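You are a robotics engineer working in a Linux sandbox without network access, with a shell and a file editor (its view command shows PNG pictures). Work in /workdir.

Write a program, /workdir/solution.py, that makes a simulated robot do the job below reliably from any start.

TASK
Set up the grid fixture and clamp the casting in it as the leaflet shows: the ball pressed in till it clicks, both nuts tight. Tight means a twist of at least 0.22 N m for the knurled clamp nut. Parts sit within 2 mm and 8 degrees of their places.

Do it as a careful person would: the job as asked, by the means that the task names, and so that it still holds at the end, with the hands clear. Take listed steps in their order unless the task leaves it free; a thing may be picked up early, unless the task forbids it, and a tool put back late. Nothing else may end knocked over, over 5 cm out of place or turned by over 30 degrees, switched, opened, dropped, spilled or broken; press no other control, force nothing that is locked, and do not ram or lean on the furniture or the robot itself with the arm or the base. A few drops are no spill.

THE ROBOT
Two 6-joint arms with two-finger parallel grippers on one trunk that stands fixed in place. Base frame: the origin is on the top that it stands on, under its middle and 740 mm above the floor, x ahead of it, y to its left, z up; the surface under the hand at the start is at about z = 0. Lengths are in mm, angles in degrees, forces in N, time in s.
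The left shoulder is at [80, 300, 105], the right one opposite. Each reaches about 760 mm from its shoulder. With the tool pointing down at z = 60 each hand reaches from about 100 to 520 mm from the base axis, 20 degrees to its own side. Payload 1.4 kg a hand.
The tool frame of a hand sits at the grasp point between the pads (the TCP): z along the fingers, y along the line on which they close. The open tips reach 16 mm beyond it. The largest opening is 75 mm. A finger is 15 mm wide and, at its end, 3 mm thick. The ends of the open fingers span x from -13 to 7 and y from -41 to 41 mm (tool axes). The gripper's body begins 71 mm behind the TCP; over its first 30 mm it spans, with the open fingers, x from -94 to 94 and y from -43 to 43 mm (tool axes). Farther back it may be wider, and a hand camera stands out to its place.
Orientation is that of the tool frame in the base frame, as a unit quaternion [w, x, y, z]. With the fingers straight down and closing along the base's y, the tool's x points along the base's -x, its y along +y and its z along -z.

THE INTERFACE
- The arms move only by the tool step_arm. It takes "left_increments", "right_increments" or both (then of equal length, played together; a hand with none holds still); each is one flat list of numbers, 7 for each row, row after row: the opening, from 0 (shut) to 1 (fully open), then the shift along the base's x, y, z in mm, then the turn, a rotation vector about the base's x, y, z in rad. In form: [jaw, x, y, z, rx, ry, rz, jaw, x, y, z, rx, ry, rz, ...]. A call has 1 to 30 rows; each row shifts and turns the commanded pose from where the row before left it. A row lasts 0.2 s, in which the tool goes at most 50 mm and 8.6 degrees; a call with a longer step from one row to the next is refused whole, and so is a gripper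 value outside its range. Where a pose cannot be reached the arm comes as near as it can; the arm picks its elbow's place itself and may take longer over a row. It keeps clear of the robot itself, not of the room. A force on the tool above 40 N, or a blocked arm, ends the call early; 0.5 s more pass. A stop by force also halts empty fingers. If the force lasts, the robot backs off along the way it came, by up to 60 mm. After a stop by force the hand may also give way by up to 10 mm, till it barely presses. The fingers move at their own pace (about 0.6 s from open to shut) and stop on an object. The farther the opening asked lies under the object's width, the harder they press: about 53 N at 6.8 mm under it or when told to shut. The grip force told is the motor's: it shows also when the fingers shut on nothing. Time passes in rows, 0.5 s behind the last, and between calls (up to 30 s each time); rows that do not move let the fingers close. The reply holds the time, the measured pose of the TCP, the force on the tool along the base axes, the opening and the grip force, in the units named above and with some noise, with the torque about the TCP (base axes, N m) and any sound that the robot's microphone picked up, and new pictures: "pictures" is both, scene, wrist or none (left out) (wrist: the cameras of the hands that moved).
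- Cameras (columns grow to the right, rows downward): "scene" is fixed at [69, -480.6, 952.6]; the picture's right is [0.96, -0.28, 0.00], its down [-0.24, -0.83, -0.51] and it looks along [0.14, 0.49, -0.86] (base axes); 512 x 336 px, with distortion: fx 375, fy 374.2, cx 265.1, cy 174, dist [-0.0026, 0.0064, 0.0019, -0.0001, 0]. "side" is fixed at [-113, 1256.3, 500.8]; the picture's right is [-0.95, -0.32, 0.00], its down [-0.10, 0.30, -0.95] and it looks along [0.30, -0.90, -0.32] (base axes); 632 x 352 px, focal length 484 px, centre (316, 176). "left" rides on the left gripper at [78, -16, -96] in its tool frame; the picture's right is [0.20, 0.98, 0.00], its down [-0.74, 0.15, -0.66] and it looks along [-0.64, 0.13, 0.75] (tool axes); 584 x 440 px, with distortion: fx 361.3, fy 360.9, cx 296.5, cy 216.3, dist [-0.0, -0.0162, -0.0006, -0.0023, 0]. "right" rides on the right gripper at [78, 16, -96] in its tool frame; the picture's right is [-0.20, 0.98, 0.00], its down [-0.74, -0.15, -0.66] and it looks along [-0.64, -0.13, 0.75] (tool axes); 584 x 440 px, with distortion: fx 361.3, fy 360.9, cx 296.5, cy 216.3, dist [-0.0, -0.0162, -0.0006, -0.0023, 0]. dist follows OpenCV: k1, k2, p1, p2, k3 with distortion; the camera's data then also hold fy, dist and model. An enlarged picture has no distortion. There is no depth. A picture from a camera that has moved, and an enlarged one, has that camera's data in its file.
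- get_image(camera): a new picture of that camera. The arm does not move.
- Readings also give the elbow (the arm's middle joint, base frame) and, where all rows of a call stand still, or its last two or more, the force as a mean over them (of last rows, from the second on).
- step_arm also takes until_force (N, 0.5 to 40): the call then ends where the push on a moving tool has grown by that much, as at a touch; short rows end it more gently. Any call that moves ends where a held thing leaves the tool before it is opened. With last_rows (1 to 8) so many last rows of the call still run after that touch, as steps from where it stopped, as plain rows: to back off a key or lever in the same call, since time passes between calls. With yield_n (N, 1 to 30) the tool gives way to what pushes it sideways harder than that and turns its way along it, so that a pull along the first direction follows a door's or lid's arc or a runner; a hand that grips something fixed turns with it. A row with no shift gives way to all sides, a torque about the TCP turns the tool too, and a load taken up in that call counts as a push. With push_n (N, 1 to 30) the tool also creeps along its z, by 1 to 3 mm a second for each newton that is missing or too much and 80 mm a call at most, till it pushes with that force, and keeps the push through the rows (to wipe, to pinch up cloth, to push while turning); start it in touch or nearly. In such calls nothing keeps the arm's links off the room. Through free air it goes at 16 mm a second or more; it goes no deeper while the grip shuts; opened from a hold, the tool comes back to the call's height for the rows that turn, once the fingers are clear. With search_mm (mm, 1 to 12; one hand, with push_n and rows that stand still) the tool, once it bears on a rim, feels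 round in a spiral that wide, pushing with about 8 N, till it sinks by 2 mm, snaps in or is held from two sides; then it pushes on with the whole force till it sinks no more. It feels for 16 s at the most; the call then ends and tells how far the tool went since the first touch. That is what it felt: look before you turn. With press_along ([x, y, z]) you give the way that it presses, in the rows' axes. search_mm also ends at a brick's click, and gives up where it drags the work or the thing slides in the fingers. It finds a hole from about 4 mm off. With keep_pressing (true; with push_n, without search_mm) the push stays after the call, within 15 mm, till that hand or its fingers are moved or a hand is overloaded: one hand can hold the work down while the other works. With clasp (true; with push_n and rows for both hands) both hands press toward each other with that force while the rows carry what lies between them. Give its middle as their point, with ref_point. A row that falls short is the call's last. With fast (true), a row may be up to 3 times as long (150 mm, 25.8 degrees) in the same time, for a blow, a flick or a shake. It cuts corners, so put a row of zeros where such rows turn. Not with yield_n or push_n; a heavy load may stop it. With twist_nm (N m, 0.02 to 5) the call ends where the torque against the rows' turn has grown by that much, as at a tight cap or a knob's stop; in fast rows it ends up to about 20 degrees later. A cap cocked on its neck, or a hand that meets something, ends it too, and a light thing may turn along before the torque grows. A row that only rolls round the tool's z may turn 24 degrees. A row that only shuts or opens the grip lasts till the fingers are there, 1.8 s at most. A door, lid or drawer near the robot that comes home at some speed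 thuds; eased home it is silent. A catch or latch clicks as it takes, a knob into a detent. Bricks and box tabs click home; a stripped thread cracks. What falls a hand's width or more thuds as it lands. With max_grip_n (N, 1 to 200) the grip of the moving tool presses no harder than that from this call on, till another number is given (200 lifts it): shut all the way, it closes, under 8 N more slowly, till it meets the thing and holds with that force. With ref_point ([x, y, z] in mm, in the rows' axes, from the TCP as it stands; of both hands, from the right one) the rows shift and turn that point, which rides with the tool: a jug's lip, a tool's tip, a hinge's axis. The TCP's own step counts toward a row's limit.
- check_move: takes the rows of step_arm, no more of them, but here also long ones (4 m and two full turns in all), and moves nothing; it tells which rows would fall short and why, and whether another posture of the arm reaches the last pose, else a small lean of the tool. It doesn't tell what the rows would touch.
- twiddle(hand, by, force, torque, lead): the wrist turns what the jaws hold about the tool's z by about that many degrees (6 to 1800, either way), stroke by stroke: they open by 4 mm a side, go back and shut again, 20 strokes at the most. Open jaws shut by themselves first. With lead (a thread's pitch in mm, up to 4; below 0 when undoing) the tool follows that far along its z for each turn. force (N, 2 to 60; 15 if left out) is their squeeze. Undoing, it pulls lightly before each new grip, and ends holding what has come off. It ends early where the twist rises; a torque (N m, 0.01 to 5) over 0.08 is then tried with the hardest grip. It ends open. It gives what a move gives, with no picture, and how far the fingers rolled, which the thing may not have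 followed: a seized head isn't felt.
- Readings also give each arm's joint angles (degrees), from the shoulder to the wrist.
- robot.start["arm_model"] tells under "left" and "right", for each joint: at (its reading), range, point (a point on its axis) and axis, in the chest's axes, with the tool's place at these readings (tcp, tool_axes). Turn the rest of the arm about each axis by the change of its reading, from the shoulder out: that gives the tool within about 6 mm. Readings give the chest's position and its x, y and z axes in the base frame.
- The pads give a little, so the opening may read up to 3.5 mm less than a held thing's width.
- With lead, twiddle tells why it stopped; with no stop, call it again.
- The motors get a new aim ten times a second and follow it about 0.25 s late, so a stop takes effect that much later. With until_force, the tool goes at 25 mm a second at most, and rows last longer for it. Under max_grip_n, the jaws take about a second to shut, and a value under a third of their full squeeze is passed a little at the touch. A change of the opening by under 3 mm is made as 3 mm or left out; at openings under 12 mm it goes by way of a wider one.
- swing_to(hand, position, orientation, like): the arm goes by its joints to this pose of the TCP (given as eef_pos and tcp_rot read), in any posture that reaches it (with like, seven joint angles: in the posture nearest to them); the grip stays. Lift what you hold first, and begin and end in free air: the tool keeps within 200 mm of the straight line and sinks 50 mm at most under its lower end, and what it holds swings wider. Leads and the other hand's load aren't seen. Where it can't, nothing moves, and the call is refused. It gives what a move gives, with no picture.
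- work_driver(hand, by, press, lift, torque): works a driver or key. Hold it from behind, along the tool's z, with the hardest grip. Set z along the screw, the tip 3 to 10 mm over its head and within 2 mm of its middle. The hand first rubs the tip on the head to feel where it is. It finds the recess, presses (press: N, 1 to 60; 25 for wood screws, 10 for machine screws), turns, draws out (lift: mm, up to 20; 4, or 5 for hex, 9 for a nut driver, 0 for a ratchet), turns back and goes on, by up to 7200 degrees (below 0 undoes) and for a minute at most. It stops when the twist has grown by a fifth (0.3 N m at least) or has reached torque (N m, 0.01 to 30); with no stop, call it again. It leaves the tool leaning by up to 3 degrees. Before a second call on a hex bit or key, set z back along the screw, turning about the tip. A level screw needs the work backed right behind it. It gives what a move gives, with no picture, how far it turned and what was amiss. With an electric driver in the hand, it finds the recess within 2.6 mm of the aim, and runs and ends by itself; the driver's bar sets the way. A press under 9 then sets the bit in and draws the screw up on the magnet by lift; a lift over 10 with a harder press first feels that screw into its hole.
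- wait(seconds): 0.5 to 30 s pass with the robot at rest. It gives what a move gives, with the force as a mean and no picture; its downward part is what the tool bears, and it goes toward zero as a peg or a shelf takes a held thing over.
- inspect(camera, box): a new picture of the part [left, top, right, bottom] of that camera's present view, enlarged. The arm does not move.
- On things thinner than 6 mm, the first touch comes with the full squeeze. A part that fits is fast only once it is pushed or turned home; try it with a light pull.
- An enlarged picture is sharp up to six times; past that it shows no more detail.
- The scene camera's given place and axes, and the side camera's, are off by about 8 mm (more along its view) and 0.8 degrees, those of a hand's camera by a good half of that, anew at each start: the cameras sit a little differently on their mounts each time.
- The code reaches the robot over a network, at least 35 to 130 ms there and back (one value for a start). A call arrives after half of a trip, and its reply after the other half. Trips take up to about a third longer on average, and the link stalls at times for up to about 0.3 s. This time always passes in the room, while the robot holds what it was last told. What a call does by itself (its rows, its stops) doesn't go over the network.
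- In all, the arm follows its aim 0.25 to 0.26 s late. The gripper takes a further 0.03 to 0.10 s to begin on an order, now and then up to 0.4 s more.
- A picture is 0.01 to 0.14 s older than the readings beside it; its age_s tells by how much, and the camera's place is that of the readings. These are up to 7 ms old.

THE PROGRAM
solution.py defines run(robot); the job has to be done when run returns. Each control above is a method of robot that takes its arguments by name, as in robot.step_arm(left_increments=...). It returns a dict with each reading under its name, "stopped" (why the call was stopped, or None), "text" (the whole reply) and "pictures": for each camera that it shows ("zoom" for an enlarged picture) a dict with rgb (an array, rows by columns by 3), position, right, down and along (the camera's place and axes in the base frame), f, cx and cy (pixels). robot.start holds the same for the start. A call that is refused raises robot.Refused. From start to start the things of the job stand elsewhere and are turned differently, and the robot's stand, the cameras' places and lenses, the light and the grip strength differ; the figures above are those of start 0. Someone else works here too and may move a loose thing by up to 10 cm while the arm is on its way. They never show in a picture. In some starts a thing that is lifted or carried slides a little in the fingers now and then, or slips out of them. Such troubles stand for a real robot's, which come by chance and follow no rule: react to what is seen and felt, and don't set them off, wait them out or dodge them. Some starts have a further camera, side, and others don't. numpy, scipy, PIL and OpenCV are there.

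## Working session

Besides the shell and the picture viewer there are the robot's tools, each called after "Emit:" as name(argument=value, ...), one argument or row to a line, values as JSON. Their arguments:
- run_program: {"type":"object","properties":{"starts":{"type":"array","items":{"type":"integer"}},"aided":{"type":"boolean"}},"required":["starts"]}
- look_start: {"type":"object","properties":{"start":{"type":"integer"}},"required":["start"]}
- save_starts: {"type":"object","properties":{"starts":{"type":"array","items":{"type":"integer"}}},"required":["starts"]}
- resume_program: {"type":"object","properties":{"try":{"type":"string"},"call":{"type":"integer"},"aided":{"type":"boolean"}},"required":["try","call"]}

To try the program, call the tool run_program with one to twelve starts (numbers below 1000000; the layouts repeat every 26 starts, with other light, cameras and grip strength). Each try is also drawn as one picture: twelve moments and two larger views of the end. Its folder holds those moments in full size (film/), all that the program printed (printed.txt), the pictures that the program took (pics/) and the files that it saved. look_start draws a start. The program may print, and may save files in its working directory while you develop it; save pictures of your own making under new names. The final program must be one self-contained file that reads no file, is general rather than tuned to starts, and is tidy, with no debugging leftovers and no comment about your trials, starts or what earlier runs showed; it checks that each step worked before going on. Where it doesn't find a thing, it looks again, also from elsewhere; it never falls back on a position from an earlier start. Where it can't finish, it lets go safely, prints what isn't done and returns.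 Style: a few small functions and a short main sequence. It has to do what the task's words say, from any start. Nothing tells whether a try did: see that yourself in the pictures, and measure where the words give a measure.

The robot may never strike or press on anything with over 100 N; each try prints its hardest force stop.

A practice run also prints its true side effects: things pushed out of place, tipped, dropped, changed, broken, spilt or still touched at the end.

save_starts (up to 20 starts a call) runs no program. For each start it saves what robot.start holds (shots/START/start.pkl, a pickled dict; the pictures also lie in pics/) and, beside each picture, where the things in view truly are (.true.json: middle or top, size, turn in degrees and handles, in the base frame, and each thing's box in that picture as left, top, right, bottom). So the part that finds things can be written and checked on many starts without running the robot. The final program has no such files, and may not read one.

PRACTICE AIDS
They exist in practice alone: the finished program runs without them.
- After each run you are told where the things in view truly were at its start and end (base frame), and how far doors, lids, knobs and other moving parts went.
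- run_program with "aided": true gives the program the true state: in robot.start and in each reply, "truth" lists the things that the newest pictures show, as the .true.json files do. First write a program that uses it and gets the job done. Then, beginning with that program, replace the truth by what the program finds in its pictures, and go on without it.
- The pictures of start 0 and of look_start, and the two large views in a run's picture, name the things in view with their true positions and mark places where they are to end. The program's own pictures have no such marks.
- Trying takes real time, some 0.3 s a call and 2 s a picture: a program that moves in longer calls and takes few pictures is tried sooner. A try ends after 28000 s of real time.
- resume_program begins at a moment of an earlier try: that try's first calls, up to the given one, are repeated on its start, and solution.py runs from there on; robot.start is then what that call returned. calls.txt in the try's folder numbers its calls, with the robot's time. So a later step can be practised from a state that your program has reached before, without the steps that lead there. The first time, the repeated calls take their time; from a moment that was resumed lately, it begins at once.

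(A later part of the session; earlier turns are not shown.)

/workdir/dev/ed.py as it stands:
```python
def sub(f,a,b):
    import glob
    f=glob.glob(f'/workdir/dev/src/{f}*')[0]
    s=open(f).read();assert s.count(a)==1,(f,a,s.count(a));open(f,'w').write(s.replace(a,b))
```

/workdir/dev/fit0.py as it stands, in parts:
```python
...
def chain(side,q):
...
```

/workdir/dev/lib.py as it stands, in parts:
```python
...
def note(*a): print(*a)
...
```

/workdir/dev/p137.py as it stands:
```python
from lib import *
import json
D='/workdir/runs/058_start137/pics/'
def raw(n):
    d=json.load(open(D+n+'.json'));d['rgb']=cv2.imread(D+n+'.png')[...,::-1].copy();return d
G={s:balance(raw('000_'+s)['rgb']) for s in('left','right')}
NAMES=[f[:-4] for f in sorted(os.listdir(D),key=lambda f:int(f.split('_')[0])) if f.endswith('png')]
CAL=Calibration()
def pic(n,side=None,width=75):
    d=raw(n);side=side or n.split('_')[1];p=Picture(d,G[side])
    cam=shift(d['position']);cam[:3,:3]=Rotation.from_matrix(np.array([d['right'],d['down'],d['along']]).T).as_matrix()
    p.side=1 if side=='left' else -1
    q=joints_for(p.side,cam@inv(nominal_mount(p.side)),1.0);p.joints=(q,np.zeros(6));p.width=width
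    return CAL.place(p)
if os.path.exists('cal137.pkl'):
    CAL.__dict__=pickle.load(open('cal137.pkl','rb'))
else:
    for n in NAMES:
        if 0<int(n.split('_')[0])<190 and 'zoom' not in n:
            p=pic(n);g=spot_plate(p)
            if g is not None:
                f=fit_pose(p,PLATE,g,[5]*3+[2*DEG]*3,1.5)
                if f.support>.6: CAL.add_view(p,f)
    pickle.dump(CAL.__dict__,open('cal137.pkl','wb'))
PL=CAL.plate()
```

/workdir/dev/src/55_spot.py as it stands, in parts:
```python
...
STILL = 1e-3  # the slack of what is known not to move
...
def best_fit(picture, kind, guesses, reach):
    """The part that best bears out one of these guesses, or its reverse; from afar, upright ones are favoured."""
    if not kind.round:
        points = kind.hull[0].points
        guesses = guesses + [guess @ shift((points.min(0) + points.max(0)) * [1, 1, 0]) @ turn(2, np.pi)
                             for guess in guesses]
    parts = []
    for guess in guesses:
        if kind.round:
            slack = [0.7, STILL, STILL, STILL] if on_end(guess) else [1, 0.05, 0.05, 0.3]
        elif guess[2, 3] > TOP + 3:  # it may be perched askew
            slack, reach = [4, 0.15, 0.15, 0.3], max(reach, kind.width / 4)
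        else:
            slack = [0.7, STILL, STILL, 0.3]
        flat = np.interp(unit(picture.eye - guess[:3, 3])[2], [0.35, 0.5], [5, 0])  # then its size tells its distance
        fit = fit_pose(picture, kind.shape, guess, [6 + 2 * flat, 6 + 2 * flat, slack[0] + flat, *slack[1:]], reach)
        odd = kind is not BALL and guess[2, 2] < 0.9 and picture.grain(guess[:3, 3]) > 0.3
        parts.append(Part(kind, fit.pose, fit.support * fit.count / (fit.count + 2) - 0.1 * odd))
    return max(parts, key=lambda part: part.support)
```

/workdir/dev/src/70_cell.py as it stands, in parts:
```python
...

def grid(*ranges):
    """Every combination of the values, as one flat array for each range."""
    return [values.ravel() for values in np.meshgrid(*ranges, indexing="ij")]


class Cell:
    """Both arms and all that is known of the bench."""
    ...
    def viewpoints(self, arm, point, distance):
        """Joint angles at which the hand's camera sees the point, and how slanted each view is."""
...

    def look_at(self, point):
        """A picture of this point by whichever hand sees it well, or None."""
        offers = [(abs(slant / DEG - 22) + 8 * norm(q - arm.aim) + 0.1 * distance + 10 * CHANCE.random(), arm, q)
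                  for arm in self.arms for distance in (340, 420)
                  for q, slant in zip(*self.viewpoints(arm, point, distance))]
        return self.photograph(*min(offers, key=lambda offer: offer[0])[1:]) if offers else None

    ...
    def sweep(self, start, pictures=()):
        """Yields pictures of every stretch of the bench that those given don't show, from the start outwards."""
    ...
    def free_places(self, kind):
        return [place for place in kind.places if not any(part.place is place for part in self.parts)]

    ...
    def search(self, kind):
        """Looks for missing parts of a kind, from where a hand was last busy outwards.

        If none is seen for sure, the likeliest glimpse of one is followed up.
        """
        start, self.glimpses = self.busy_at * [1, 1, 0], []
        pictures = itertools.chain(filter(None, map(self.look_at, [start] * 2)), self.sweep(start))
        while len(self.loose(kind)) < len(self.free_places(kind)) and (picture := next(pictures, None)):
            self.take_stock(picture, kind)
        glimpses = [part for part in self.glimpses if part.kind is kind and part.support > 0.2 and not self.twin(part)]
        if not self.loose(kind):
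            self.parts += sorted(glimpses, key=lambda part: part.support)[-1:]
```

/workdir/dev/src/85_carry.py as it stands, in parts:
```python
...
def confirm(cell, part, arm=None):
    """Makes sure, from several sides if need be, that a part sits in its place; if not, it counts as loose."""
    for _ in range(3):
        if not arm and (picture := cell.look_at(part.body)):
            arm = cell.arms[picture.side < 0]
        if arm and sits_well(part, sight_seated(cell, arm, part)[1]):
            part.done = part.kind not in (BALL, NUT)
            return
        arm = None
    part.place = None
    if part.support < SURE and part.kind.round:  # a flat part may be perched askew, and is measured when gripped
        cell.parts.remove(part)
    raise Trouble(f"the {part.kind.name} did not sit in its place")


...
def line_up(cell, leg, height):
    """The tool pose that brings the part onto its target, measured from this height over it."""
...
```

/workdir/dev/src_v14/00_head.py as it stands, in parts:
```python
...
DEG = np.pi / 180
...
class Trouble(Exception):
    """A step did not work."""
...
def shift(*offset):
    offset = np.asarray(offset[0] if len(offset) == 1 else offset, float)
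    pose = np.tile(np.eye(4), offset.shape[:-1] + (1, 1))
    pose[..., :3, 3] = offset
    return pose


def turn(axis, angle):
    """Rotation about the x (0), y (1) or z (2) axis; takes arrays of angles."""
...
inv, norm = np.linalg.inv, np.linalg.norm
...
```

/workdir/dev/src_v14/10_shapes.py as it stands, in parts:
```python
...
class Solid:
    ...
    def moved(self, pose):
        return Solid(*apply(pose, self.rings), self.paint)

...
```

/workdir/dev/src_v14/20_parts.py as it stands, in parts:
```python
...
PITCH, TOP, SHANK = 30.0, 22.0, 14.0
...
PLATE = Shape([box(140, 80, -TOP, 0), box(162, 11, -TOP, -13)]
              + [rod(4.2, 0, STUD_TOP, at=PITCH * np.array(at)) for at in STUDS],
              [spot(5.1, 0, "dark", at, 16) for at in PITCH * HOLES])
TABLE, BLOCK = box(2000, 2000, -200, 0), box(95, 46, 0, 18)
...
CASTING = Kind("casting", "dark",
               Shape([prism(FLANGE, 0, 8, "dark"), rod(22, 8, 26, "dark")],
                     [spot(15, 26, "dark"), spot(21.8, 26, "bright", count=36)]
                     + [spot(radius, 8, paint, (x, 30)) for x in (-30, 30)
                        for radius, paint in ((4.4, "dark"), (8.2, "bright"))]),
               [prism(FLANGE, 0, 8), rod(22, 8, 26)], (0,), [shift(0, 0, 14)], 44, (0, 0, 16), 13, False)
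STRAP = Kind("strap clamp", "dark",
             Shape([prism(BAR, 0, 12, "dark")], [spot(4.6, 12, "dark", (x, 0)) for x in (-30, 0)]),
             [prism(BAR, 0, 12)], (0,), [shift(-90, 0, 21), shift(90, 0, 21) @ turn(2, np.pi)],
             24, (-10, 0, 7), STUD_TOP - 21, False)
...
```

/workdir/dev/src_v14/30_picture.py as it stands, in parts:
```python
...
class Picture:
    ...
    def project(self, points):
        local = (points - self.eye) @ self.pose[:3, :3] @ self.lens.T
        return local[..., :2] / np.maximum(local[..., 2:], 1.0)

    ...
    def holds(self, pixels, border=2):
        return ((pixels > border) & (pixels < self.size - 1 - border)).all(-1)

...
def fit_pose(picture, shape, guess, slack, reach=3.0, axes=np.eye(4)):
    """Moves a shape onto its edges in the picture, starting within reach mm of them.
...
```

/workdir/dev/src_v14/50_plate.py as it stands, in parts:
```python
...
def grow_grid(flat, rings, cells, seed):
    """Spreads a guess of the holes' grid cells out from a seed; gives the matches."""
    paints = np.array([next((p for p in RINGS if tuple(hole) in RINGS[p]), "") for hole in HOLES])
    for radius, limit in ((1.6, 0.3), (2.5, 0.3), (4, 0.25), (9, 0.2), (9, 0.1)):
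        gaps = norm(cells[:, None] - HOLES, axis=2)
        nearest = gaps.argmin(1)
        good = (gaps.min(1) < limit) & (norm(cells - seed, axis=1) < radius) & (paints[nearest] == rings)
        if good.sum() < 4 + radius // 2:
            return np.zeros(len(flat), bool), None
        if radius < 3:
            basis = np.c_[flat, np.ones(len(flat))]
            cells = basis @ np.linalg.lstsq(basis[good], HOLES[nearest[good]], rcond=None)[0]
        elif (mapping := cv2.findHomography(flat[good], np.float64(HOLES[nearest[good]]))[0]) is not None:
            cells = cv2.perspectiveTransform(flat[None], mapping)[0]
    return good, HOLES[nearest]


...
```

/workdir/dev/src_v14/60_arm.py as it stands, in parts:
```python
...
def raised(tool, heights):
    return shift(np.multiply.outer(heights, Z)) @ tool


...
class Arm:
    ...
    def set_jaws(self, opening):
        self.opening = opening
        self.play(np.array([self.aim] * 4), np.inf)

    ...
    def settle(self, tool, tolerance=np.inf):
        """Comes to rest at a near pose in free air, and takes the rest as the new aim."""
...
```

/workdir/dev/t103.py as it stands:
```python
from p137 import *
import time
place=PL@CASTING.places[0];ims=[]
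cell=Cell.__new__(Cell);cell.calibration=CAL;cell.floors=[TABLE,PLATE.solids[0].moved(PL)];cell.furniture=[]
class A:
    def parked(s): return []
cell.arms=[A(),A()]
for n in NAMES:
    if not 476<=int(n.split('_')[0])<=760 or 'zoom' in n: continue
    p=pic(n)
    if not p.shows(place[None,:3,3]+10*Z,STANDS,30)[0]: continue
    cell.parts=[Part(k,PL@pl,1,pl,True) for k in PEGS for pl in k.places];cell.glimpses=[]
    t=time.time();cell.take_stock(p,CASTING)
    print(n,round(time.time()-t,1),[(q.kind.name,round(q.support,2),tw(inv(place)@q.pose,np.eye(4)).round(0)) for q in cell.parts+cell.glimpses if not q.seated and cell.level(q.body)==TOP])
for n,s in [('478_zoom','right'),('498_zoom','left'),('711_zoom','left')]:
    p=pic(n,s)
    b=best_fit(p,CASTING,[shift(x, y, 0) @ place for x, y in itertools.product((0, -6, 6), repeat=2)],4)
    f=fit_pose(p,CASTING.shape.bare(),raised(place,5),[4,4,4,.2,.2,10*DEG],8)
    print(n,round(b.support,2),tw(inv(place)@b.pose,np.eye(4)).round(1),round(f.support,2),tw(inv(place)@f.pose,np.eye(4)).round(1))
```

```bash
cd /workdir/dev && cp src_v14/85_carry.py src/ && cat > e15b.py <<'E'
from ed import sub
sub('70','''        if lost is not CASTING:  # which would cover the pegs, rather than they it
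            screens += [solid for part in self.parts if part.seated for solid in part.hull]
''','''        screens += [solid for part in self.parts if part.seated for solid in part.hull]
''')
sub('70','''                heights = [0, 14, 25] if kind is lost and level == TOP else [0]
                yield best_fit(picture, kind, [shift(height * ray) @ raised(pose, level) for height in heights], 7)
''','''                guesses = [raised(pose, level)]
                if kind is lost and level == TOP:
                    guesses = around([shift(height * ray) @ guesses[0] for height in (0, 14, 25)], kind.width / 3)
                yield best_fit(picture, kind, guesses, 7)
            for place in self.free_places(kind) * (kind is lost):
                yield best_fit(picture, kind, around([raised(self.plate @ place, 7)], kind.width / 3), 7)
''')
sub('55','''def on_end(pose):''','''def around(poses, step):
    """These poses, each with its eight neighbours on a level grid."""
    return [shift(x, y, 0) @ pose for pose in poses for x, y in itertools.product((0, -step, step), repeat=2)]


def on_end(pose):''')
sub('85','''    guesses = [shift(x, y, 0) @ part.pose for x, y in itertools.product((0, -6, 6), repeat=2)]
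''','''    guesses = around([part.pose], 6)
''')
E
python3 e15b.py; diff -r src_v14 src; time python3 t103.py | sed 's/np.float64//g; s/array//g'
```

```text
diff -r src_v14/55_spot.py src/55_spot.py
56a57,61
> def around(poses, step):
>     """These poses, each with its eight neighbours on a level grid."""
>     return [shift(x, y, 0) @ pose for pose in poses for x, y in itertools.product((0, -step, step), repeat=2)]
> 
> 
70a76,77
>         elif guess[2, 3] > TOP + 3:  # it may be perched askew
>             slack, reach = [4, 0.15, 0.15, 0.3], max(reach, kind.width / 4)
72c79
<             slack = [4, 0.1, 0.1, 0.3] if guess[2, 3] > TOP + 3 else [0.7, STILL, STILL, 0.3]
---
>             slack = [0.7, STILL, STILL, 0.3]
diff -r src_v14/70_cell.py src/70_cell.py
178c178,180
<         lightest = cv2.dilate(value * ((levels > 0) & seen), np.ones((31, 31)))
---
>         floor = value * ((levels > 0) & seen)
>         floor = np.minimum(floor, np.percentile(floor[floor > 0], 90)) if floor.any() else floor  # less the glints
>         lightest = cv2.dilate(floor, np.ones((31, 31)))
184,185c186,191
<                 heights = [0, 14, 25] if kind is lost and level == TOP else [0]
<                 yield best_fit(picture, kind, [shift(height * ray) @ raised(pose, level) for height in heights], 7)
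---
>                 guesses = [raised(pose, level)]
>                 if kind is lost and level == TOP:
>                     guesses = around([shift(height * ray) @ guesses[0] for height in (0, 14, 25)], kind.width / 3)
>                 yield best_fit(picture, kind, guesses, 7)
>             for place in self.free_places(kind) * (kind is lost):
>                 yield best_fit(picture, kind, around([raised(self.plate @ place, 7)], kind.width / 3), 7)
diff -r src_v14/85_carry.py src/85_carry.py
23c23
<     guesses = [shift(x, y, 0) @ part.pose for x, y in itertools.product((0, -6, 6), repeat=2)]
---
>     guesses = around([part.pose], 6)
476_right 5.6 [('casting', (0.64), ([-2.,  8.,  8., 12.,  0., -3.])), ('casting', (0.48), ([-0.,  6.,  8.,  6., -5.,  0.]))]
477_right 5.6 [('casting', (0.64), ([-2.,  8.,  8., 12.,  0., -2.])), ('casting', (0.47), ([ 1.,  6.,  7.,  5., -7.,  1.]))]
482_right 6.2 [('casting', (0.64), ([-2.,  8.,  8., 12.,  0., -3.])), ('casting', (0.45), ([ 1.,  6.,  6.,  5., -7.,  1.]))]
483_right 6.8 [('casting', (0.64), ([-2.,  8.,  8., 12.,  0., -3.])), ('casting', (0.47), ([-0.,  6.,  8.,  6., -5.,  0.]))]
488_right 6.7 [('casting', (0.64), ([-2.,  8.,  8., 11.,  0., -3.])), ('casting', (0.23), ([ 5.,  8., -2.,  1., -1.,  8.]))]
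489_right 6.4 [('casting', (0.64), ([-2.,  8.,  8., 12.,  0., -3.])), ('casting', (0.46), ([ 1.,  6.,  7.,  5., -7.,  1.]))]
497_left 0.9 [('casting', (0.62), ([-3., 10.,  8., 11.,  0., -3.]))]
502_left 5.3 [('casting', (0.67), ([-3.,  8.,  9., 11., -0., -2.])), ('strap clamp', (0.19), ([-67.,  29., -14.,   0.,  -0.,  45.]))]
506_left 5.3 [('casting', (0.67), ([-3.,  8.,  9., 11.,  0., -2.])), ('strap clamp', (0.19), ([-69.,  31., -14.,   0.,  -0.,  45.]))]
510_left 5.2 [('casting', (0.66), ([-3.,  9.,  8., 11.,  0., -2.])), ('strap clamp', (0.18), ([-68.,  30., -14.,   0.,  -0.,  43.]))]
514_left 3.1 [('casting', (0.67), ([-1.,  6.,  8., 11., -0., -3.])), ('casting', (0.43), ([  1.,   1.,  12.,  -1., -11., 152.]))]
518_left 2.2 [('casting', (0.5), ([-4.,  8.,  7., 10.,  3., -2.])), ('casting', (0.49), ([-4.,  8.,  7., 10.,  3., -2.]))]
595_right 2.1 [('casting', (0.75), ([-3.,  8.,  8., 12., -1., -2.])), ('strap clamp', (0.13), ([ 41.,   6., -14.,  -0.,  -0.,  59.]))]
599_right 2.2 [('casting', (0.73), ([-2.,  7.,  8., 12., -1., -2.])), ('strap clamp', (0.16), ([  41.,    2.,  -14.,   -0.,   -0., -111.]))]
603_right 2.3 [('casting', (0.72), ([-3.,  8.,  8., 12., -1., -2.])), ('strap clamp', (0.12), ([  41.,    3.,  -14.,   -0.,   -0., -111.]))]
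710_left 0.8 [('casting', (0.65), ([-1.,  8.,  9., 12.,  1., -2.]))]
717_right 5.1 [('casting', (0.68), ([-3.,  8.,  8., 12., -0., -2.])), ('casting', (0.39), ([ -1.,   5.,  10.,   8.,  -3., -16.]))]
721_right 5.0 [('casting', (0.67), ([-3.,  8.,  8., 12., -0., -2.])), ('casting', (0.39), ([  1.,   6.,  13.,  -5., -16., 159.]))]
725_right 4.3 [('casting', (0.67), ([-3.,  8.,  8., 12., -0., -3.])), ('casting', (0.4), ([ -1.,   5.,  10.,   8.,  -3., -16.]))]
730_right 5.6 [('casting', (0.72), ([-3.,  8.,  9., 13., -2., -2.]))]
734_right 3.1 [('casting', (0.67), ([-3.,  7.,  7., 11.,  1., -2.])), ('casting', (0.35), ([-5.,  5.,  8., 10., -0., 69.]))]
740_left 3.1 [('casting', (0.64), ([-2.,  7.,  7., 10., -1., -2.])), ('casting', (0.36), ([ 0.,  6.,  9., 11., 12.,  5.]))]
478_zoom 0.65 [-2.4  8.6  7.9 11.7  0.3 -2.5] 0.64 [-0.2  6.   8.3  6.4 -5.  -0.1]
498_zoom 0.61 [-3.   9.5  8.4 11.2  0.1 -2.6] 0.36 [-2.5  4.9  6.8  3.2  0.4 -1. ]
711_zoom 0.65 [-0.6  8.4  8.2 11.7  0.4 -1.8] 0.38 [ 4.3  6.4  3.8  8.8 -0.9  5.5]
real	1m36.352s
user	1m38.119s
sys	0m0.358s
```

```bash
cd /workdir/dev && cat > e15c.py <<'E'
from ed import sub
sub('55','''        if kind.round:
            slack = [0.7, STILL, STILL, STILL] if on_end(guess) else [1, 0.05, 0.05, 0.3]
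        elif guess[2, 3] > TOP + 3:  # it may be perched askew
            slack, reach = [4, 0.15, 0.15, 0.3], max(reach, kind.width / 4)
        else:
            slack = [0.7, STILL, STILL, 0.3]
''','''        perched = not kind.round and guess[2, 3] > TOP + 3
        if kind.round:
            slack = [0.7, STILL, STILL, STILL] if on_end(guess) else [1, 0.05, 0.05, 0.3]
        else:
            slack = [4, 0.15, 0.15, 0.3] if perched else [0.7, STILL, STILL, 0.3]
''')
sub('55','''        fit = fit_pose(picture, kind.shape, guess, [6 + 2 * flat, 6 + 2 * flat, slack[0] + flat, *slack[1:]], reach)
''','''        fit = fit_pose(picture, kind.shape, guess, [6 + 2 * flat, 6 + 2 * flat, slack[0] + flat, *slack[1:]],
                       max(reach, perched * kind.width / 4))
''')
sub('70','''    def look_at(self, point):
        """A picture of this point by whichever hand sees it well, or None."""
''','''    def look_at(self, point, change=0.0):
        """A picture of this point by whichever hand sees it well, after at least this change of posture; or None."""
''')
sub('70','''                  for q, slant in zip(*self.viewpoints(arm, point, distance))]
''','''                  for q, slant in zip(*self.viewpoints(arm, point, distance)) if norm(q - arm.aim) >= change]
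''')
sub('70','''        pictures = itertools.chain(filter(None, map(self.look_at, [start] * 2)), self.sweep(start))
''','''        pictures = itertools.chain(filter(None, map(self.look_at, [start] * 2, [0, ELSEWHERE])), self.sweep(start))
''')
sub('70','''def grid(*ranges):''','''ELSEWHERE = 40 * DEG  # the change of posture that gives a fresh view


def grid(*ranges):''')
sub('85','''    for _ in range(3):
        if not arm and (picture := cell.look_at(part.body)):''','''    for change in (0, ELSEWHERE, ELSEWHERE):
        if not arm and (picture := cell.look_at(part.body, change)):''')
E
python3 e15c.py; cat > t105.py <<'E'
from p137 import *
place=PL@CASTING.places[0]
cell=Cell.__new__(Cell);cell.calibration=CAL;cell.floors=[TABLE,PLATE.solids[0].moved(PL)];cell.furniture=[]
for n in NAMES:
    k=int(n.split('_')[0])
    if not (340<=k<=441 or k<50) or 'zoom' in n or k==0: continue
    p=pic(n)
    if not p.holds(p.project(place[:3,3])): continue
    b=best_fit(p,CASTING,around([raised(place,7)],44/3),7)
    s=[best_fit(p,STRAP,around([raised(PL@pl,7)],8),7).support for pl in STRAP.places]
    print(n,round(b.support,2),np.round(s,2))
for n in ['476_right','502_left','514_left','595_right','717_right','730_right','740_left']:
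    p=pic(n);print(n,np.round([best_fit(p,STRAP,around([raised(PL@pl,7)],8),7).support for pl in STRAP.places],2))
E
time python3 t105.py; cat exp/r7.py; cat exp/h2.py | head -40; for s in 106 107 108 109 110 111 112 113 114 115 116 117; do echo $s $(grep -c TROUBLE ../runs/054_start$s/notes.txt) $(grep -m1 'leg casting' ../runs/054_start$s/notes.txt | cut -c1-150); done
```

```text
008_right 0.13 [0.   0.34]
012_right 0.1 [0.35 0.34]
019_right 0.11 [0.41 0.32]
024_right 0.17 [0.45 0.31]
029_right 0.14 [0.27 0.31]
034_right 0.11 [0.29 0.28]
038_right 0.14 [0.31 0.23]
046_left 0.17 [0.36 0.4 ]
367_right 0.19 [0.26 0.39]
376_right 0.21 [0.3  0.28]
385_right 0.23 [0.48 0.63]
427_right 0.18 [0.   0.15]
476_right [0.3  0.42]
502_left [0.38 0.37]
514_left [0.41 0.29]
595_right [0.26 0.23]
717_right [0.17 0.25]
730_right [0.   0.16]
740_left [0.   0.37]
import pickle as _p2, os as _os
class _Fresh:
    pass
def run(robot):
    d=_p2.load(open(STATE,'rb'))
    r=robot.wait(seconds=0.5)
    robot.start=d['start']
    cell=Cell(robot);c=cell.calibration
    c.values=d['values'];c.priors=c.values.copy();c.sizes=c.sizes*0.1;c.plate_known=True;c.pin_plate()
    cell.floors,cell.furniture=[[Solid(*x) for x in d[k]] for k in ('floors','furniture')]
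    cell.floors[0]=TABLE
    cell.parts=[Part(KINDS[k],p,s,KINDS[k].places[i[0]] if i else None,dn) for k,p,s,i,dn in d['parts']]
    for a,q in zip(cell.arms,d['aims']): a.aim=q;a.reading={**a.reading,**r}
    cell.busy_at=cell.plate[:3,3]
    try:
        print(cell.arms[0].opening);cell.arms[0].opening=52
        for kind in KINDS[d['kind']:]:
            fit_all(cell,kind)
        print('done')
    except Trouble as t: print('stopped',t)
_peck=peck
CELL=[]
_ins=insert
def insert(cell,leg):
    CELL[:]=[cell,leg];_ins(cell,leg)
def stir(arm, tool):
    radii = np.interp(range(18), [0, 2, 15, 17], [1, 4, 4, 0])
    spiral = radii[:, None] * turn(2, np.linspace(0, 4 * np.pi, 18))[:, :3, 0]
    middle = difference(arm.tool, tool)[:3] * [1, 1, 0] - 2 * Z
    arm.glide(shift(middle + spiral) @ tool, 1.0, 1, 3.0, arm.held[:3, 3])
def peck(arm,tool,entry):
    ok=_peck(arm,tool,entry)
    if not(ok and arm.part.kind is STRAP and REC.n>=AT): return ok
    cell,leg=CELL;at=arm.held[:3,3];part=arm.part
    def seen(tag):
        z=difference(arm.tool,tool)[:3]
        arm.part=None;arm.set_jaws(52)
        z2=difference(arm.tool,tool)[:3]
        arm.slide(tool,0,15,tail=2)
        p=Part(STRAP,leg.target,1,leg.place);off=sight_seated(cell,arm,p)[1]
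        note('X',tag,z,z2,'seen',off,round(p.support,2))
        arm.slide(tool,15,0,shake=1.1);arm.set_jaws(0);arm.part=part
    stir(arm,tool);seen('first')
    for i in range(36):
        t=shift(3.0*turn(2,2.4*(i//2))[:3,0])@tool
        arm.glide(raised(tool,[0,2,4,6,6]),1.0,2)
        arm.glide(raised(t,np.interp(range(14),[0,8],[6,-2])),1.0,1,np.interp(range(14),[0,9,13],[2.8,2,0]),at)
        if i%2: stir(arm,t)
        else: arm.glide(raised(t,[-2]*14),1.0,1,np.interp(range(14),[0,5,9,13],[0,10,10,0]),at)
        seen(['old','new'][i%2])
    raise KeyError('end')
106 0 [377 0] leg casting 27.0 right from [ 152.04 -198.31 16.28] 1 tilt 10 to [ 349.71 -133.63 36. ] 1 tilt 10 span 44
107 3 [514 1322] leg casting 20.0 right from [ 331.2 -412.15 16.46] 1 tilt 15 to [352.01 -44.25 36. ] 1 tilt 15 span 44
108 1 [366 832] leg casting 20.0 right from [ 393.26 -481.31 15.84] 1 tilt 5 to [ 347.62 -233.61 36. ] 1 tilt 5 span 44
109 0 [397 923] leg casting 20.0 right from [ 440.64 -366.75 15.99] 1 tilt 15 to [344.6 -41.38 36. ] 1 tilt 15 span 44
110 1 [392 0] leg casting 21.0 right from [ 189.15 -374.18 16.26] 1 tilt 5 to [ 347.61 -140.87 36. ] 1 tilt 5 span 44
111 0 [398 0] leg casting 20.0 right from [ 411.7 -335.59 16.29] 1 tilt 15 to [351.45 -38.9 36. ] 1 tilt 15 span 44
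112 0 [373 856] leg casting 27.0 right from [ 513.66 -499.78 16.75] 1 tilt 45 to [ 417.24 -131.93 36. ] 1 tilt 45 span 44
113 0 [376 857] leg casting 24.0 right from [ 374.07 -206.24 15.75] 1 tilt 15 to [344.82 57.26 36. ] 1 tilt 15 span 44
114 1 [426 1043] leg casting 19.0 right from [ 459.33 -277.48 16.18] 1 tilt 15 to [357.49 -40.61 36. ] 1 tilt 15 span 44
115 0 [410 954] leg casting 21.0 right from [ 408.71 -351.2 16. ] 1 tilt 5 to [346.23 -89.53 36. ] 1 tilt 5 span 44
116 2 [420 973] leg casting 20.0 right from [ 411.31 -417.78 15.98] 1 tilt 5 to [ 353.14 -151.22 36. ] 1 tilt 5 span 44
117 1 [383 835] leg casting 20.0 left from [156.2 98.35 16.27] 1 tilt 15 to [357.08 159.36 36. ] 1 tilt 15 span 44
real	0m14.564s
user	0m14.503s
sys	0m0.097s
```

```bash
cd /workdir/dev && cp src_v14/55_spot.py src/ && cat > e15d.py <<'E'
from ed import sub
sub('85','''    guesses = around([part.pose], 6)
''','''    guesses = [shift(x, y, 0) @ part.pose for x, y in itertools.product((0, -6, 6), repeat=2)]
''')
sub('55','''        if kind.round:
            slack = [0.7, STILL, STILL, STILL] if on_end(guess) else [1, 0.05, 0.05, 0.3]
        else:
            slack = [4, 0.1, 0.1, 0.3] if guess[2, 3] > TOP + 3 else [0.7, STILL, STILL, 0.3]
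''','''        perched = guess[2, 3] > TOP + 3
        if kind.round:
            slack = [0.7, STILL, STILL, STILL] if on_end(guess) else [1, 0.05, 0.05, 0.3]
        else:
            slack = [4, 0.1, 0.1, 0.3] if perched else [0.7, STILL, STILL, 0.3]
''')
sub('55','''        fit = fit_pose(picture, kind.shape, guess, [6 + 2 * flat, 6 + 2 * flat, slack[0] + flat, *slack[1:]], reach)
''','''        fit = fit_pose(picture, kind.shape, guess, [6 + 2 * flat, 6 + 2 * flat, slack[0] + flat, *slack[1:]],
                       12 if perched and kind is CASTING else reach)
''')
sub('70','''                guesses = [raised(pose, level)]
                if kind is lost and level == TOP:
                    guesses = around([shift(height * ray) @ guesses[0] for height in (0, 14, 25)], kind.width / 3)
                yield best_fit(picture, kind, guesses, 7)
            for place in self.free_places(kind) * (kind is lost):
                yield best_fit(picture, kind, around([raised(self.plate @ place, 7)], kind.width / 3), 7)
''','''                heights = [0, 14, 25] if kind is lost and level == TOP else [0]
                yield best_fit(picture, kind, [shift(height * ray) @ raised(pose, level) for height in heights], 7)
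        if lost is CASTING:  # the pegs on which it may be perched break up its outline
            offsets = itertools.product(range(-30, 31, 15), range(-30, 31, 15), DEG * np.array([-20, 0, 20]))
            place = self.plate @ CASTING.places[0]
            yield best_fit(picture, CASTING, [place @ shift(x, y, 7) @ turn(2, angle) for x, y, angle in offsets], 7)
''')
E
python3 e15d.py; diff -r src_v14 src
sed -i 's/if not 476<=int(n.split(._.)\[0\])<=760 or .zoom. in n: continue/if n not in sys.argv[1:]: continue/' t103.py
(python3 t103.py 476_right 497_left 502_left 514_left 518_left 385_right 376_right > o1.txt & python3 t103.py 595_right 710_left 717_right 734_right 740_left 367_right 024_right > o2.txt; wait); cat o1.txt o2.txt | sed 's/np.float64//g; s/array//g' | cut -c1-220
cat > exp/d1.py <<'E'
# practice only: drops the casting on the fixture several times to rehearse the recovery
_insert=insert
DROPS=[(2,8,0),(-12,-10,12),(20,4,-8),(-4,-18,0),(0,16,18),(6,-5,-4)]
def insert(cell,leg):
    arm=leg.arm
    if leg.part.kind is CASTING and DROPS and not getattr(cell,'dropped',0):
        x,y,a=DROPS.pop(0);cell.dropped=1
        tool=line_up(cell,leg,33)
        t=leg.target@shift(x,y,24)@turn(2,a*DEG)@inv(leg.target)@tool
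        arm.settle(t);note('X drop',x,y,a);arm.set_jaws(60)
        raise Trouble('dropped')
    _insert(cell,leg)
_fit_all=fit_all
def fit_all(cell,kind):
    _fit_all(cell,kind)
    if kind is CASTING:
        note('X done')
        while DROPS:
            part=[p for p in cell.parts if p.kind is CASTING and p.seated][0]
            part.place=None;part.done=False;cell.dropped=0
            for arm in cell.arms: arm.snags.clear()
            _fit_all(cell,kind);note('X done')
        raise Trouble('end of rehearsal')
E
python3 build.py exp/d1.py 054_start109:397
```

```text
diff -r src_v14/55_spot.py src/55_spot.py
68a69
>         perched = guess[2, 3] > TOP + 3
72c73
<             slack = [4, 0.1, 0.1, 0.3] if guess[2, 3] > TOP + 3 else [0.7, STILL, STILL, 0.3]
---
>             slack = [4, 0.1, 0.1, 0.3] if perched else [0.7, STILL, STILL, 0.3]
74c75,76
<         fit = fit_pose(picture, kind.shape, guess, [6 + 2 * flat, 6 + 2 * flat, slack[0] + flat, *slack[1:]], reach)
---
>         fit = fit_pose(picture, kind.shape, guess, [6 + 2 * flat, 6 + 2 * flat, slack[0] + flat, *slack[1:]],
>                        12 if perched and kind is CASTING else reach)
diff -r src_v14/70_cell.py src/70_cell.py
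2a3,5
> ELSEWHERE = 40 * DEG  # the change of posture that gives a fresh view
> 
> 
77,78c80,81
<     def look_at(self, point):
<         """A picture of this point by whichever hand sees it well, or None."""
---
>     def look_at(self, point, change=0.0):
>         """A picture of this point by whichever hand sees it well, after at least this change of posture; or None."""
81c84
<                   for q, slant in zip(*self.viewpoints(arm, point, distance))]
---
>                   for q, slant in zip(*self.viewpoints(arm, point, distance)) if norm(q - arm.aim) >= change]
178c181,183
<         lightest = cv2.dilate(value * ((levels > 0) & seen), np.ones((31, 31)))
---
>         floor = value * ((levels > 0) & seen)
>         floor = np.minimum(floor, np.percentile(floor[floor > 0], 90)) if floor.any() else floor  # less the glints
>         lightest = cv2.dilate(floor, np.ones((31, 31)))
185a191,194
>         if lost is CASTING:  # the pegs on which it may be perched break up its outline
>             offsets = itertools.product(range(-30, 31, 15), range(-30, 31, 15), DEG * np.array([-20, 0, 20]))
>             place = self.plate @ CASTING.places[0]
>             yield best_fit(picture, CASTING, [place @ shift(x, y, 7) @ turn(2, angle) for x, y, angle in offsets], 7)
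245c254
<         pictures = itertools.chain(filter(None, map(self.look_at, [start] * 2)), self.sweep(start))
---
>         pictures = itertools.chain(filter(None, map(self.look_at, [start] * 2, [0, ELSEWHERE])), self.sweep(start))
diff -r src_v14/85_carry.py src/85_carry.py
85,86c85,86
<     for _ in range(3):
<         if not arm and (picture := cell.look_at(part.body)):
---
>     for change in (0, ELSEWHERE, ELSEWHERE):
>         if not arm and (picture := cell.look_at(part.body, change)):
476_right 8.2 [('casting', (0.64), ([-2.,  8.,  8., 12.,  0., -3.])), ('casting', (0.13), ([ 32., -12.,  12.,  -4.,  -1.,   6.]))]
497_left 6.4 [('casting', (0.62), ([-3., 10.,  8., 11.,  0., -3.]))]
502_left 7.9 [('casting', (0.67), ([-3.,  8.,  9., 11., -0., -2.])), ('casting', (0.1), ([-23.,  -1.,  -3.,  -3.,   9., 169.])), ('strap clamp', (0.19), ([-67.,  29., -14.,   0.,  -0.,  45.]))]
514_left 5.2 [('casting', (0.67), ([-1.,  6.,  8., 11., -0., -3.])), ('casting', (0.14), ([-20.,  11., -14.,  -0.,  -0., 141.]))]
518_left 4.0 [('casting', (0.49), ([-7.,  5., 12.,  8.,  6.,  3.])), ('casting', (0.5), ([-4.,  8.,  7., 10.,  3., -3.]))]
478_zoom 0.65 [-2.4  8.6  8.  11.6  0.3 -2.5] 0.64 [-0.2  6.   8.3  6.4 -5.  -0.1]
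498_zoom 0.61 [-3.   9.5  8.4 11.2  0.1 -2.6] 0.36 [-2.5  4.9  6.8  3.2  0.4 -1. ]
711_zoom 0.64 [-0.5  8.3  8.1 11.7  0.3 -1.7] 0.38 [ 4.3  6.4  3.8  8.8 -0.9  5.5]
595_right 4.2 [('casting', (0.74), ([-2.,  7.,  9., 12., -1., -2.])), ('casting', (0.26), ([ 2.,  7.,  6.,  4.,  4., -1.])), ('strap clamp', (0.13), ([ 41.,   6., -14.,  -0.,  -0.,  59.]))]
710_left 5.5 [('casting', (0.65), ([-1.,  8.,  9., 12.,  1., -2.]))]
717_right 7.8 [('casting', (0.68), ([-3.,  8.,  8., 12., -0., -2.])), ('casting', (0.35), ([ -6.,   8.,   4.,  10.,   2., -19.]))]
734_right 5.6 [('casting', (0.66), ([-3.,  7.,  7., 11.,  1., -2.])), ('casting', (0.11), ([ -26.,   25.,   -2.,    2.,   -5., -108.]))]
740_left 4.9 [('casting', (0.64), ([-2.,  7.,  7., 10., -1., -2.])), ('casting', (0.11), ([  24.,  -10.,   11.,  -15.,   -4., -165.]))]
478_zoom 0.65 [-2.4  8.6  8.  11.6  0.3 -2.5] 0.64 [-0.2  6.   8.3  6.4 -5.  -0.1]
498_zoom 0.61 [-3.   9.5  8.4 11.2  0.1 -2.6] 0.36 [-2.5  4.9  6.8  3.2  0.4 -1. ]
711_zoom 0.64 [-0.5  8.3  8.1 11.7  0.3 -1.7] 0.38 [ 4.3  6.4  3.8  8.8 -0.9  5.5]
```

Emit:
resume_program(
  try="054_start109",
  call=397,
)

```text
start 109: the program ran to its end; ended at 1791 s after 427 calls; force stops 0; side effects: none; picture: runs/059_start109/film.png
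truly, at the start (base frame, mm): yellow rest pad middle [463.0, 328.0, 14.0], turned -111.0 degrees; yellow rest pad middle [260.0, 368.0, 14.0], turned -136.0 degrees; yellow rest pad middle [231.0, 169.0, 14.0], turned -97.0 degrees; blue locating pin middle [290.0, 153.0, 21.0], turned 146.0 degrees; blue locating pin middle [209.0, 86.0, 21.0], turned -6.0 degrees; red heel post middle [441.0, 182.0, 22.0], turned -159.0 degrees; red heel post middle [298.0, 423.0, 22.0], turned 173.0 degrees; bearing cover casting middle [453.0, -356.0, 13.0], turned -67.0 degrees; black strap clamp middle [244.0, -339.0, 6.0], turned 38.0 degrees; black strap clamp middle [136.0, -33.0, 6.0], turned -51.0 degrees; green tooling ball middle [507.0, 26.0, 9.0], turned 65.0 degrees; knurled clamp nut middle [99.0, -129.0, 10.0], turned 128.0 degrees; knurled clamp nut middle [179.0, -421.0, 10.0], turned 36.0 degrees; locator block middle [349.0, 284.0, 9.0], turned -95.0 degrees; fixture leaflet middle [656.0, -37.0, 133.0], turned -93.0 degrees
truly, at the end (base frame, mm): yellow rest pad middle [350.0, 25.0, 22.0], turned 178.0 degrees; yellow rest pad middle [350.0, -95.0, 22.0], turned -55.0 degrees; yellow rest pad middle [320.0, -35.0, 22.0], turned -108.0 degrees; blue locating pin middle [380.0, -65.0, 29.0], turned 127.0 degrees; blue locating pin middle [380.0, -5.0, 29.0], turned -34.0 degrees; red heel post middle [350.0, -155.0, 30.0], turned 129.0 degrees; red heel post middle [350.0, 85.0, 30.0], turned -149.0 degrees; bearing cover casting middle [350.0, -35.0, 49.0], turned -90.0 degrees; black strap clamp middle [244.0, -339.0, 6.0], turned 38.0 degrees; black strap clamp middle [136.0, -33.0, 6.0], turned -51.0 degrees; green tooling ball middle [290.0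, -125.0, 32.0], turned 151.0 degrees; knurled clamp nut middle [99.0, -129.0, 10.0], turned 128.0 degrees; knurled clamp nut middle [179.0, -421.0, 10.0], turned 36.0 degrees; locator block middle [349.0, 284.0, 9.0], turned -95.0 degrees
Stopped: end of rehearsal. Not done: strap clamp, clamp nut
calls 824 real 1069 cpu 208
```

```bash
cd /workdir; uptime; awk -F'[][ ]' '$2>=397' runs/059_start109/notes.txt | grep -E 'X |TROUBLE|loose|seated|leg |held|sweep|Trace|Error|  >' | cut -c1-170
```

```text
 21:22:41 up 21:00,  0 users,  load average: 0.03, 0.08, 0.20
[397 923] leg casting 20.0 right from [ 440.64 -366.75   15.99] 1 tilt 15 to [344.6  -41.38  36.  ] 1 tilt 15 span 44
[398 0]   > check_move None ['every row is in reach']
[399 0]   > check_move None ['every row is in reach']
[403 0] loose casting 0.58 0.56 [-1.12  0.4   0.29  0.02 -0.    0.25]
[410 0]   > check_move None ['every row is in reach']
[413 0]   held 0.54 321 [ 0.31 -0.53 -1.01  0.03  1.6  -0.  ]
[415 997] X drop 2 8 0
[416 998] TROUBLE dropped
[419 0]   > check_move None ['every row is in reach']
[424 0]   seated casting 0.2 117 [ 0.6   0.93  1.66 -0.1   0.22 -0.59] [0.2  0.2  0.21 0.15]
[425 0]   > check_move None ['every row is in reach']
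[430 0]   seated casting 0.5 199 [ 1.96  0.2  -3.38  1.32  1.11  1.09] [0.5  0.5  0.18 0.15]
[431 0]   > check_move None ['every row is in reach']
[436 0]   seated casting 0.15 89 [-0.16  0.92  0.96 -0.07  0.18 -0.72] [0.15 0.15 0.16 0.12]
[436 0] leg casting 22.0 left from [344.6  -41.38  52.  ] 1 tilt 25 to [344.6  -41.38  36.  ] 1 tilt 25 span 44
[437 0]   > check_move None ['every row is in reach']
[439 0]   > check_move None ['every row is in reach']
[443 0] loose casting 0 0.62 [  4.97  -6.35   7.47  -0.24 -10.73   0.99]
[450 0]   > check_move None ['every row is in reach']
[451 0]   > check_move None ['every row is in reach']
[454 0]   held 0.59 345 [ 0.93  0.   -1.96 -0.1   0.25 -0.13]
[464 0]   seated casting 0.83 344 [-0.96  0.81 -1.87 -0.13 -0.21 -0.25] [0.83 0.83 0.16 0.1 ]
[464 0] X done
[464 0] leg casting 22.0 right from [345.47 -40.38  50.13] 1 tilt 20 to [344.6  -41.38  36.  ] 1 tilt 20 span 44
[465 0]   > check_move None ['every row is in reach']
[467 0]   > check_move None ['every row is in reach']
[471 0] loose casting 0 0.53 [ 0.73 -1.66  0.65  0.3   0.7  -0.13]
[478 0]   > check_move None ['every row is in reach']
[481 0]   held 0.57 320 [ 0.89 -0.88 -1.04  0.65  0.29  0.65]
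[483 1139] X drop -12 -10 12
[484 1140] TROUBLE dropped
[487 0]   > check_move None ['every row is in reach']
[492 0]   seated casting 0.13 72 [-0.13 -0.67 -0.53  0.41  0.04  1.86] [0.13 0.13 0.09 0.09]
[493 0]   > check_move None ['every row is in reach']
[498 0]   seated casting 0.13 71 [-0.78 -0.73 -0.82  0.58 -0.21  1.34] [0.13 0.13 0.09 0.1 ]
[499 0]   > check_move None ['every row is in reach']
[504 0]   seated casting 0.11 62 [-0.28 -0.01  0.84 -0.13  0.09  0.63] [0.11 0.11 0.13 0.11]
[504 0] leg casting 22.0 left from [344.6  -41.38  52.  ] 1 tilt 25 to [344.6  -41.38  36.  ] 1 tilt 25 span 44
[505 0]   > check_move None ['every row is in reach']
[507 0]   > check_move None ['every row is in reach']
[511 0] loose casting 0 0.12 [ -2.18   7.38  -3.38  18.72   1.05 175.31]
[511 0] TROUBLE the casting is no longer where it was
[512 0]   > check_move None ['every row is in reach']
[515 0] leg casting 23.0 right from [324.46 -22.32  53.4 ] 1 tilt 4 to [344.6  -41.38  36.  ] 1 tilt 5 span 44
[516 0]   > check_move None ['every row is in reach']
[518 0]   > check_move None ['every row is in reach']
[522 0] loose casting 0 0.59 [ 1.94 -1.18 -2.02 -0.67 -0.44  0.12]
[529 0]   > check_move None ['every row is in reach']
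[532 0]   held 0.71 439 [ 0.16 -0.63  0.7  -0.17  0.08 -0.01]
[541 0]   seated casting 0.84 451 [ 0.56  0.29 -1.76 -0.5   0.06 -0.56] [0.84 0.84 0.84 0.15]
[541 0] X done
[541 0] leg casting 21.0 right from [345.02 -41.97  50.24] 1 tilt 20 to [344.6  -41.38  36.  ] 1 tilt 20 span 44
[542 0]   > check_move None ['every row is in reach']
[546 0] loose casting 0 0.53 [ 0.59 -0.63  0.54 -0.02  0.17  0.28]
[553 0]   > check_move None ['every row is in reach']
[556 0]   held 0.56 320 [ 0.94 -0.66 -1.23  0.49  0.41  0.82]
[558 1286] X drop 20 4 -8
[559 1287] TROUBLE dropped
[562 0]   > check_move None ['every row is in reach']
[567 0]   seated casting 0.09 48 [ 0.55  0.16  0.32  0.13 -0.09 -1.08] [0.09 0.09 0.08 0.07]
[568 0]   > check_move None ['every row is in reach']
[573 0]   seated casting 0.11 67 [-0.1  -0.31 -0.02  0.09 -0.01 -0.93] [0.11 0.11 0.1  0.06]
[574 0]   > check_move None ['every row is in reach']
[579 0]   seated casting 0.08 40 [ 0.01 -0.3  -0.27  0.18  0.17 -0.75] [0.08 0.08 0.06 0.05]
[579 0] leg casting 23.0 right from [344.6  -41.38  52.  ] 1 tilt 30 to [344.6  -41.38  36.  ] 1 tilt 30 span 44
[580 0]   > check_move None ['every row is in reach']
[584 0] loose casting 0 0.24 [ -0.54 -15.49   5.66   0.67  -8.27   2.22]
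[584 0] TROUBLE the casting is no longer where it was
[585 0]   > check_move None ['every row is in reach']
[588 0] leg casting 25.0 right from [340.94 -56.29  57.99] 1 tilt 26 to [344.6  -41.38  36.  ] 1 tilt 15 span 44
[589 0]   > check_move None ['every row is in reach']
[593 0] loose casting 0 0.65 [ 0.2  -0.49  0.19  0.22  0.39  0.23]
[599 0]   > check_move None ['every row is in reach']
[602 0]   held 0.53 318 [ 1.11 -0.59 -1.85 -0.15  0.45 -0.12]
[612 0]   seated casting 0.88 420 [ 0.03  1.5  -1.55 -0.68  0.25  0.23] [0.88 0.88 0.87 0.12]
[612 0] X done
[612 0] leg casting 22.0 right from [346.29 -41.52  50.45] 1 tilt 19 to [344.6  -41.38  36.  ] 1 tilt 20 span 44
[613 0]   > check_move None ['every row is in reach']
[617 0] loose casting 0 0.53 [ 0.51 -0.87  0.45 -0.17  0.02 -0.65]
[623 0]   > check_move None ['every row is in reach']
[626 0]   held 0.58 328 [ 0.81 -0.68 -1.35  0.37  0.57  0.31]
[628 1418] X drop -4 -18 0
[629 1420] TROUBLE dropped
[632 0]   > check_move None ['every row is in reach']
[637 0]   seated casting 0.08 35 [ 0.43  0.24  0.8  -0.01  0.16  0.16] [0.08 0.08 0.08 0.08]
[638 0]   > check_move None ['every row is in reach']
[643 0]   seated casting 0.09 42 [-0.17  0.43  0.   -0.17 -0.03 -0.49] [0.09 0.09 0.11 0.09]
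[644 0]   > check_move None ['every row is in reach']
[649 0]   seated casting 0.07 30 [0.57 0.17 0.47 0.01 0.19 0.11] [0.07 0.07 0.08 0.08]
[649 0] leg casting 23.0 right from [344.6  -41.38  52.  ] 1 tilt 10 to [344.6  -41.38  36.  ] 1 tilt 10 span 44
[650 0]   > check_move None ['every row is in reach']
[654 0] loose casting 0 0.24 [-14.39   4.08  -0.7   -2.89   6.72  -4.16]
[654 0] TROUBLE the casting is no longer where it was
[655 0]   > check_move None ['every row is in reach']
[658 0] leg casting 21.0 right from [326.66 -38.82  53.23] 1 tilt 3 to [344.6  -41.38  36.  ] 1 tilt 5 span 44
[659 0]   > check_move None ['every row is in reach']
[663 0] loose casting 0 0.6 [ 0.22  0.18 -0.2   0.38 -0.01  0.01]
[669 0]   > check_move None ['every row is in reach']
[672 0]   held 0.63 407 [ 1.13 -0.5   0.09  0.1   0.21 -0.09]
[682 0]   seated casting 0.84 453 [ 0.37  0.64 -1.76 -0.54  0.02 -0.45] [0.84 0.84 0.84 0.15]
[682 0] X done
[682 0] leg casting 21.0 right from [345.39 -41.77  50.24] 1 tilt 19 to [344.6  -41.38  36.  ] 1 tilt 20 span 44
[683 0]   > check_move None ['every row is in reach']
[687 0] loose casting 0 0.53 [ 0.64 -0.55  0.79  0.03  0.22  0.18]
[693 0]   > check_move None ['every row is in reach']
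[696 0]   held 0.56 307 [ 0.81 -0.65 -1.3   0.16  0.37 -0.03]
[698 1549] X drop 0 16 18
[699 1551] TROUBLE dropped
[702 0]   > check_move None ['every row is in reach']
[707 0]   seated casting 0.13 63 [-0.84 -0.23  0.    0.63 -0.25  1.27] [0.13 0.13 0.12 0.1 ]
[708 0]   > check_move None ['every row is in reach']
[713 0]   seated casting 0.09 49 [-0.19  0.63  0.21 -0.05  0.06 -0.05] [0.09 0.09 0.1  0.07]
[714 0]   > check_move None ['every row is in reach']
[719 0]   seated casting 0.12 51 [-0.83 -0.09 -0.26  0.43 -0.29 -0.1 ] [0.12 0.12 0.13 0.1 ]
[719 0] leg casting 24.0 right from [344.6  -41.38  52.  ] 1 tilt 15 to [344.6  -41.38  36.  ] 1 tilt 15 span 44
[720 0]   > check_move None ['every row is in reach']
[724 0] loose casting 0 0.27 [13.66  0.75  1.14  3.27 -1.62 13.26]
[724 0] TROUBLE the casting is no longer where it was
[725 0]   > check_move None ['every row is in reach']
[728 0] leg casting 30.0 right from [355.71 -41.26  60.48] 1 tilt 22 to [344.6  -41.38  36.  ] 1 tilt 10 span 44
[729 0]   > check_move None ['every row is in reach']
[733 0] loose casting 0 0.65 [ 0.32  0.11  0.34 -0.11  0.41 -0.04]
[739 0]   > check_move None ['every row is in reach']
[740 0]   > check_move None ['every row is in reach']
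[743 0]   held 0.58 366 [ 1.66 -0.6  -1.76 -0.15  0.58 -0.21]
[753 0]   seated casting 0.88 429 [ 0.54  0.6  -1.69 -0.57  0.15 -0.07] [0.88 0.88 0.88 0.12]
[753 0] X done
[753 0] leg casting 21.0 right from [345.35 -41.98  50.31] 1 tilt 19 to [344.6  -41.38  36.  ] 1 tilt 20 span 44
[754 0]   > check_move None ['every row is in reach']
[758 0] loose casting 0 0.52 [ 1.07 -0.98  0.81 -0.06  0.15 -0.18]
[765 0]   > check_move None ['every row is in reach']
[768 0]   held 0.58 327 [ 0.81 -0.76 -0.44  0.34  0.06  0.29]
[770 1686] X drop 6 -5 -4
[771 1687] TROUBLE dropped
[774 0]   > check_move None ['every row is in reach']
[779 0]   seated casting 0.07 34 [-0.6  -0.61 -0.97 -0.07 -0.18 -0.63] [0.07 0.07 0.04 0.04]
[780 0]   > check_move None ['every row is in reach']
[785 0]   seated casting 0.09 51 [-0.27 -0.21  0.17 -0.03 -0.26  0.72] [0.09 0.09 0.13 0.11]
[786 0]   > check_move None ['every row is in reach']
[791 0]   seated casting 0.07 34 [-0.55 -0.19 -0.09  0.05 -0.09 -0.82] [0.07 0.07 0.04 0.05]
[791 0] leg casting 22.0 right from [344.6  -41.38  52.  ] 1 tilt 20 to [344.6  -41.38  36.  ] 1 tilt 20 span 44
[792 0]   > check_move None ['every row is in reach']
[796 0] loose casting 0 0.66 [ -9.58  -7.99   4.74   0.08 -10.26  -3.47]
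[796 0] leg casting 23.0 left from [332.18 -49.31  56.49] 1 tilt 25 to [344.6  -41.38  36.  ] 1 tilt 15 span 44
[797 0]   > check_move None ['every row is in reach']
[799 0]   > check_move None ['every row is in reach']
[803 0] loose casting 0 0.61 [-0.18  1.83 -0.09  0.03  0.03  0.29]
[809 0]   > check_move None ['every row is in reach']
[812 0]   held 0.63 355 [ 0.41  0.17 -0.51  0.06 -0.28  0.06]
[822 0]   seated casting 0.89 412 [-0.53  0.55 -1.77 -0.33 -0.3  -0.49] [0.89 0.89 0.88 0.12]
[822 0] X done
[823 0]   > check_move None ['every row is in reach']
```

```bash
cd /workdir && grep -h "seated casting" runs/04[0-9]_start*/notes.txt runs/05[0-4]_start*/notes.txt | awk '{print $5}' | sort -n | uniq -c | tr '\n' ';'; echo; grep "seated casting" runs/04[0-9]_start*/notes.txt runs/05[0-4]_start*/notes.txt | awk '$5<0.72' | cut -c1-170; echo; grep -h "seated casting" runs/05[0-4]_start*/notes.txt | sed 's/.*casting//; s/[][]/ /g' | awk '{print $5}' | sort -n | tr '\n' ' '
```

```text
      1 0.0;      1 0.3;      1 0.58;      1 0.6;      2 0.79;      3 0.83;      6 0.84;      3 0.85;      7 0.86;      7 0.87;      7 0.88;      3 0.89;      4 0.9;      1 0.91;      2 0.92;
runs/049_start48/notes.txt:[399 0]   seated casting 0.6 128 [ 0.04  0.58 -0.39 -0.51 -0.79  0.06] [0.6  0.6  0.07 0.07]
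runs/052_start100/notes.txt:[382 0]   seated casting 0.58 69 [ 0.28  0.23 -0.93 -0.48 -0.63  0.83] [0.58 0.58 0.1  0.05]
runs/052_start94/notes.txt:[366 0]   seated casting 0.3 35 [-0.12 -0.01 -0.16 -0.43  0.4  -0.09] [0.3  0.3  0.16 0.03]
runs/054_start112/notes.txt:[398 0]   seated casting 0.0 0 [ 0.  0.  0.  0.  0. -0.] [0. 0. 0. 0.]

-2.02 -2. -1.85 -1.8 -1.78 -1.77 -1.72 -1.69 -1.67 -1.66 -1.62 -1.6 -1.59 -1.59 -1.55 -1.54 -1.54 -1.53 -1.46 -1.45 -1.34 -1.2 -1.2 -0.95 -0.93 -0.16 0. 
```

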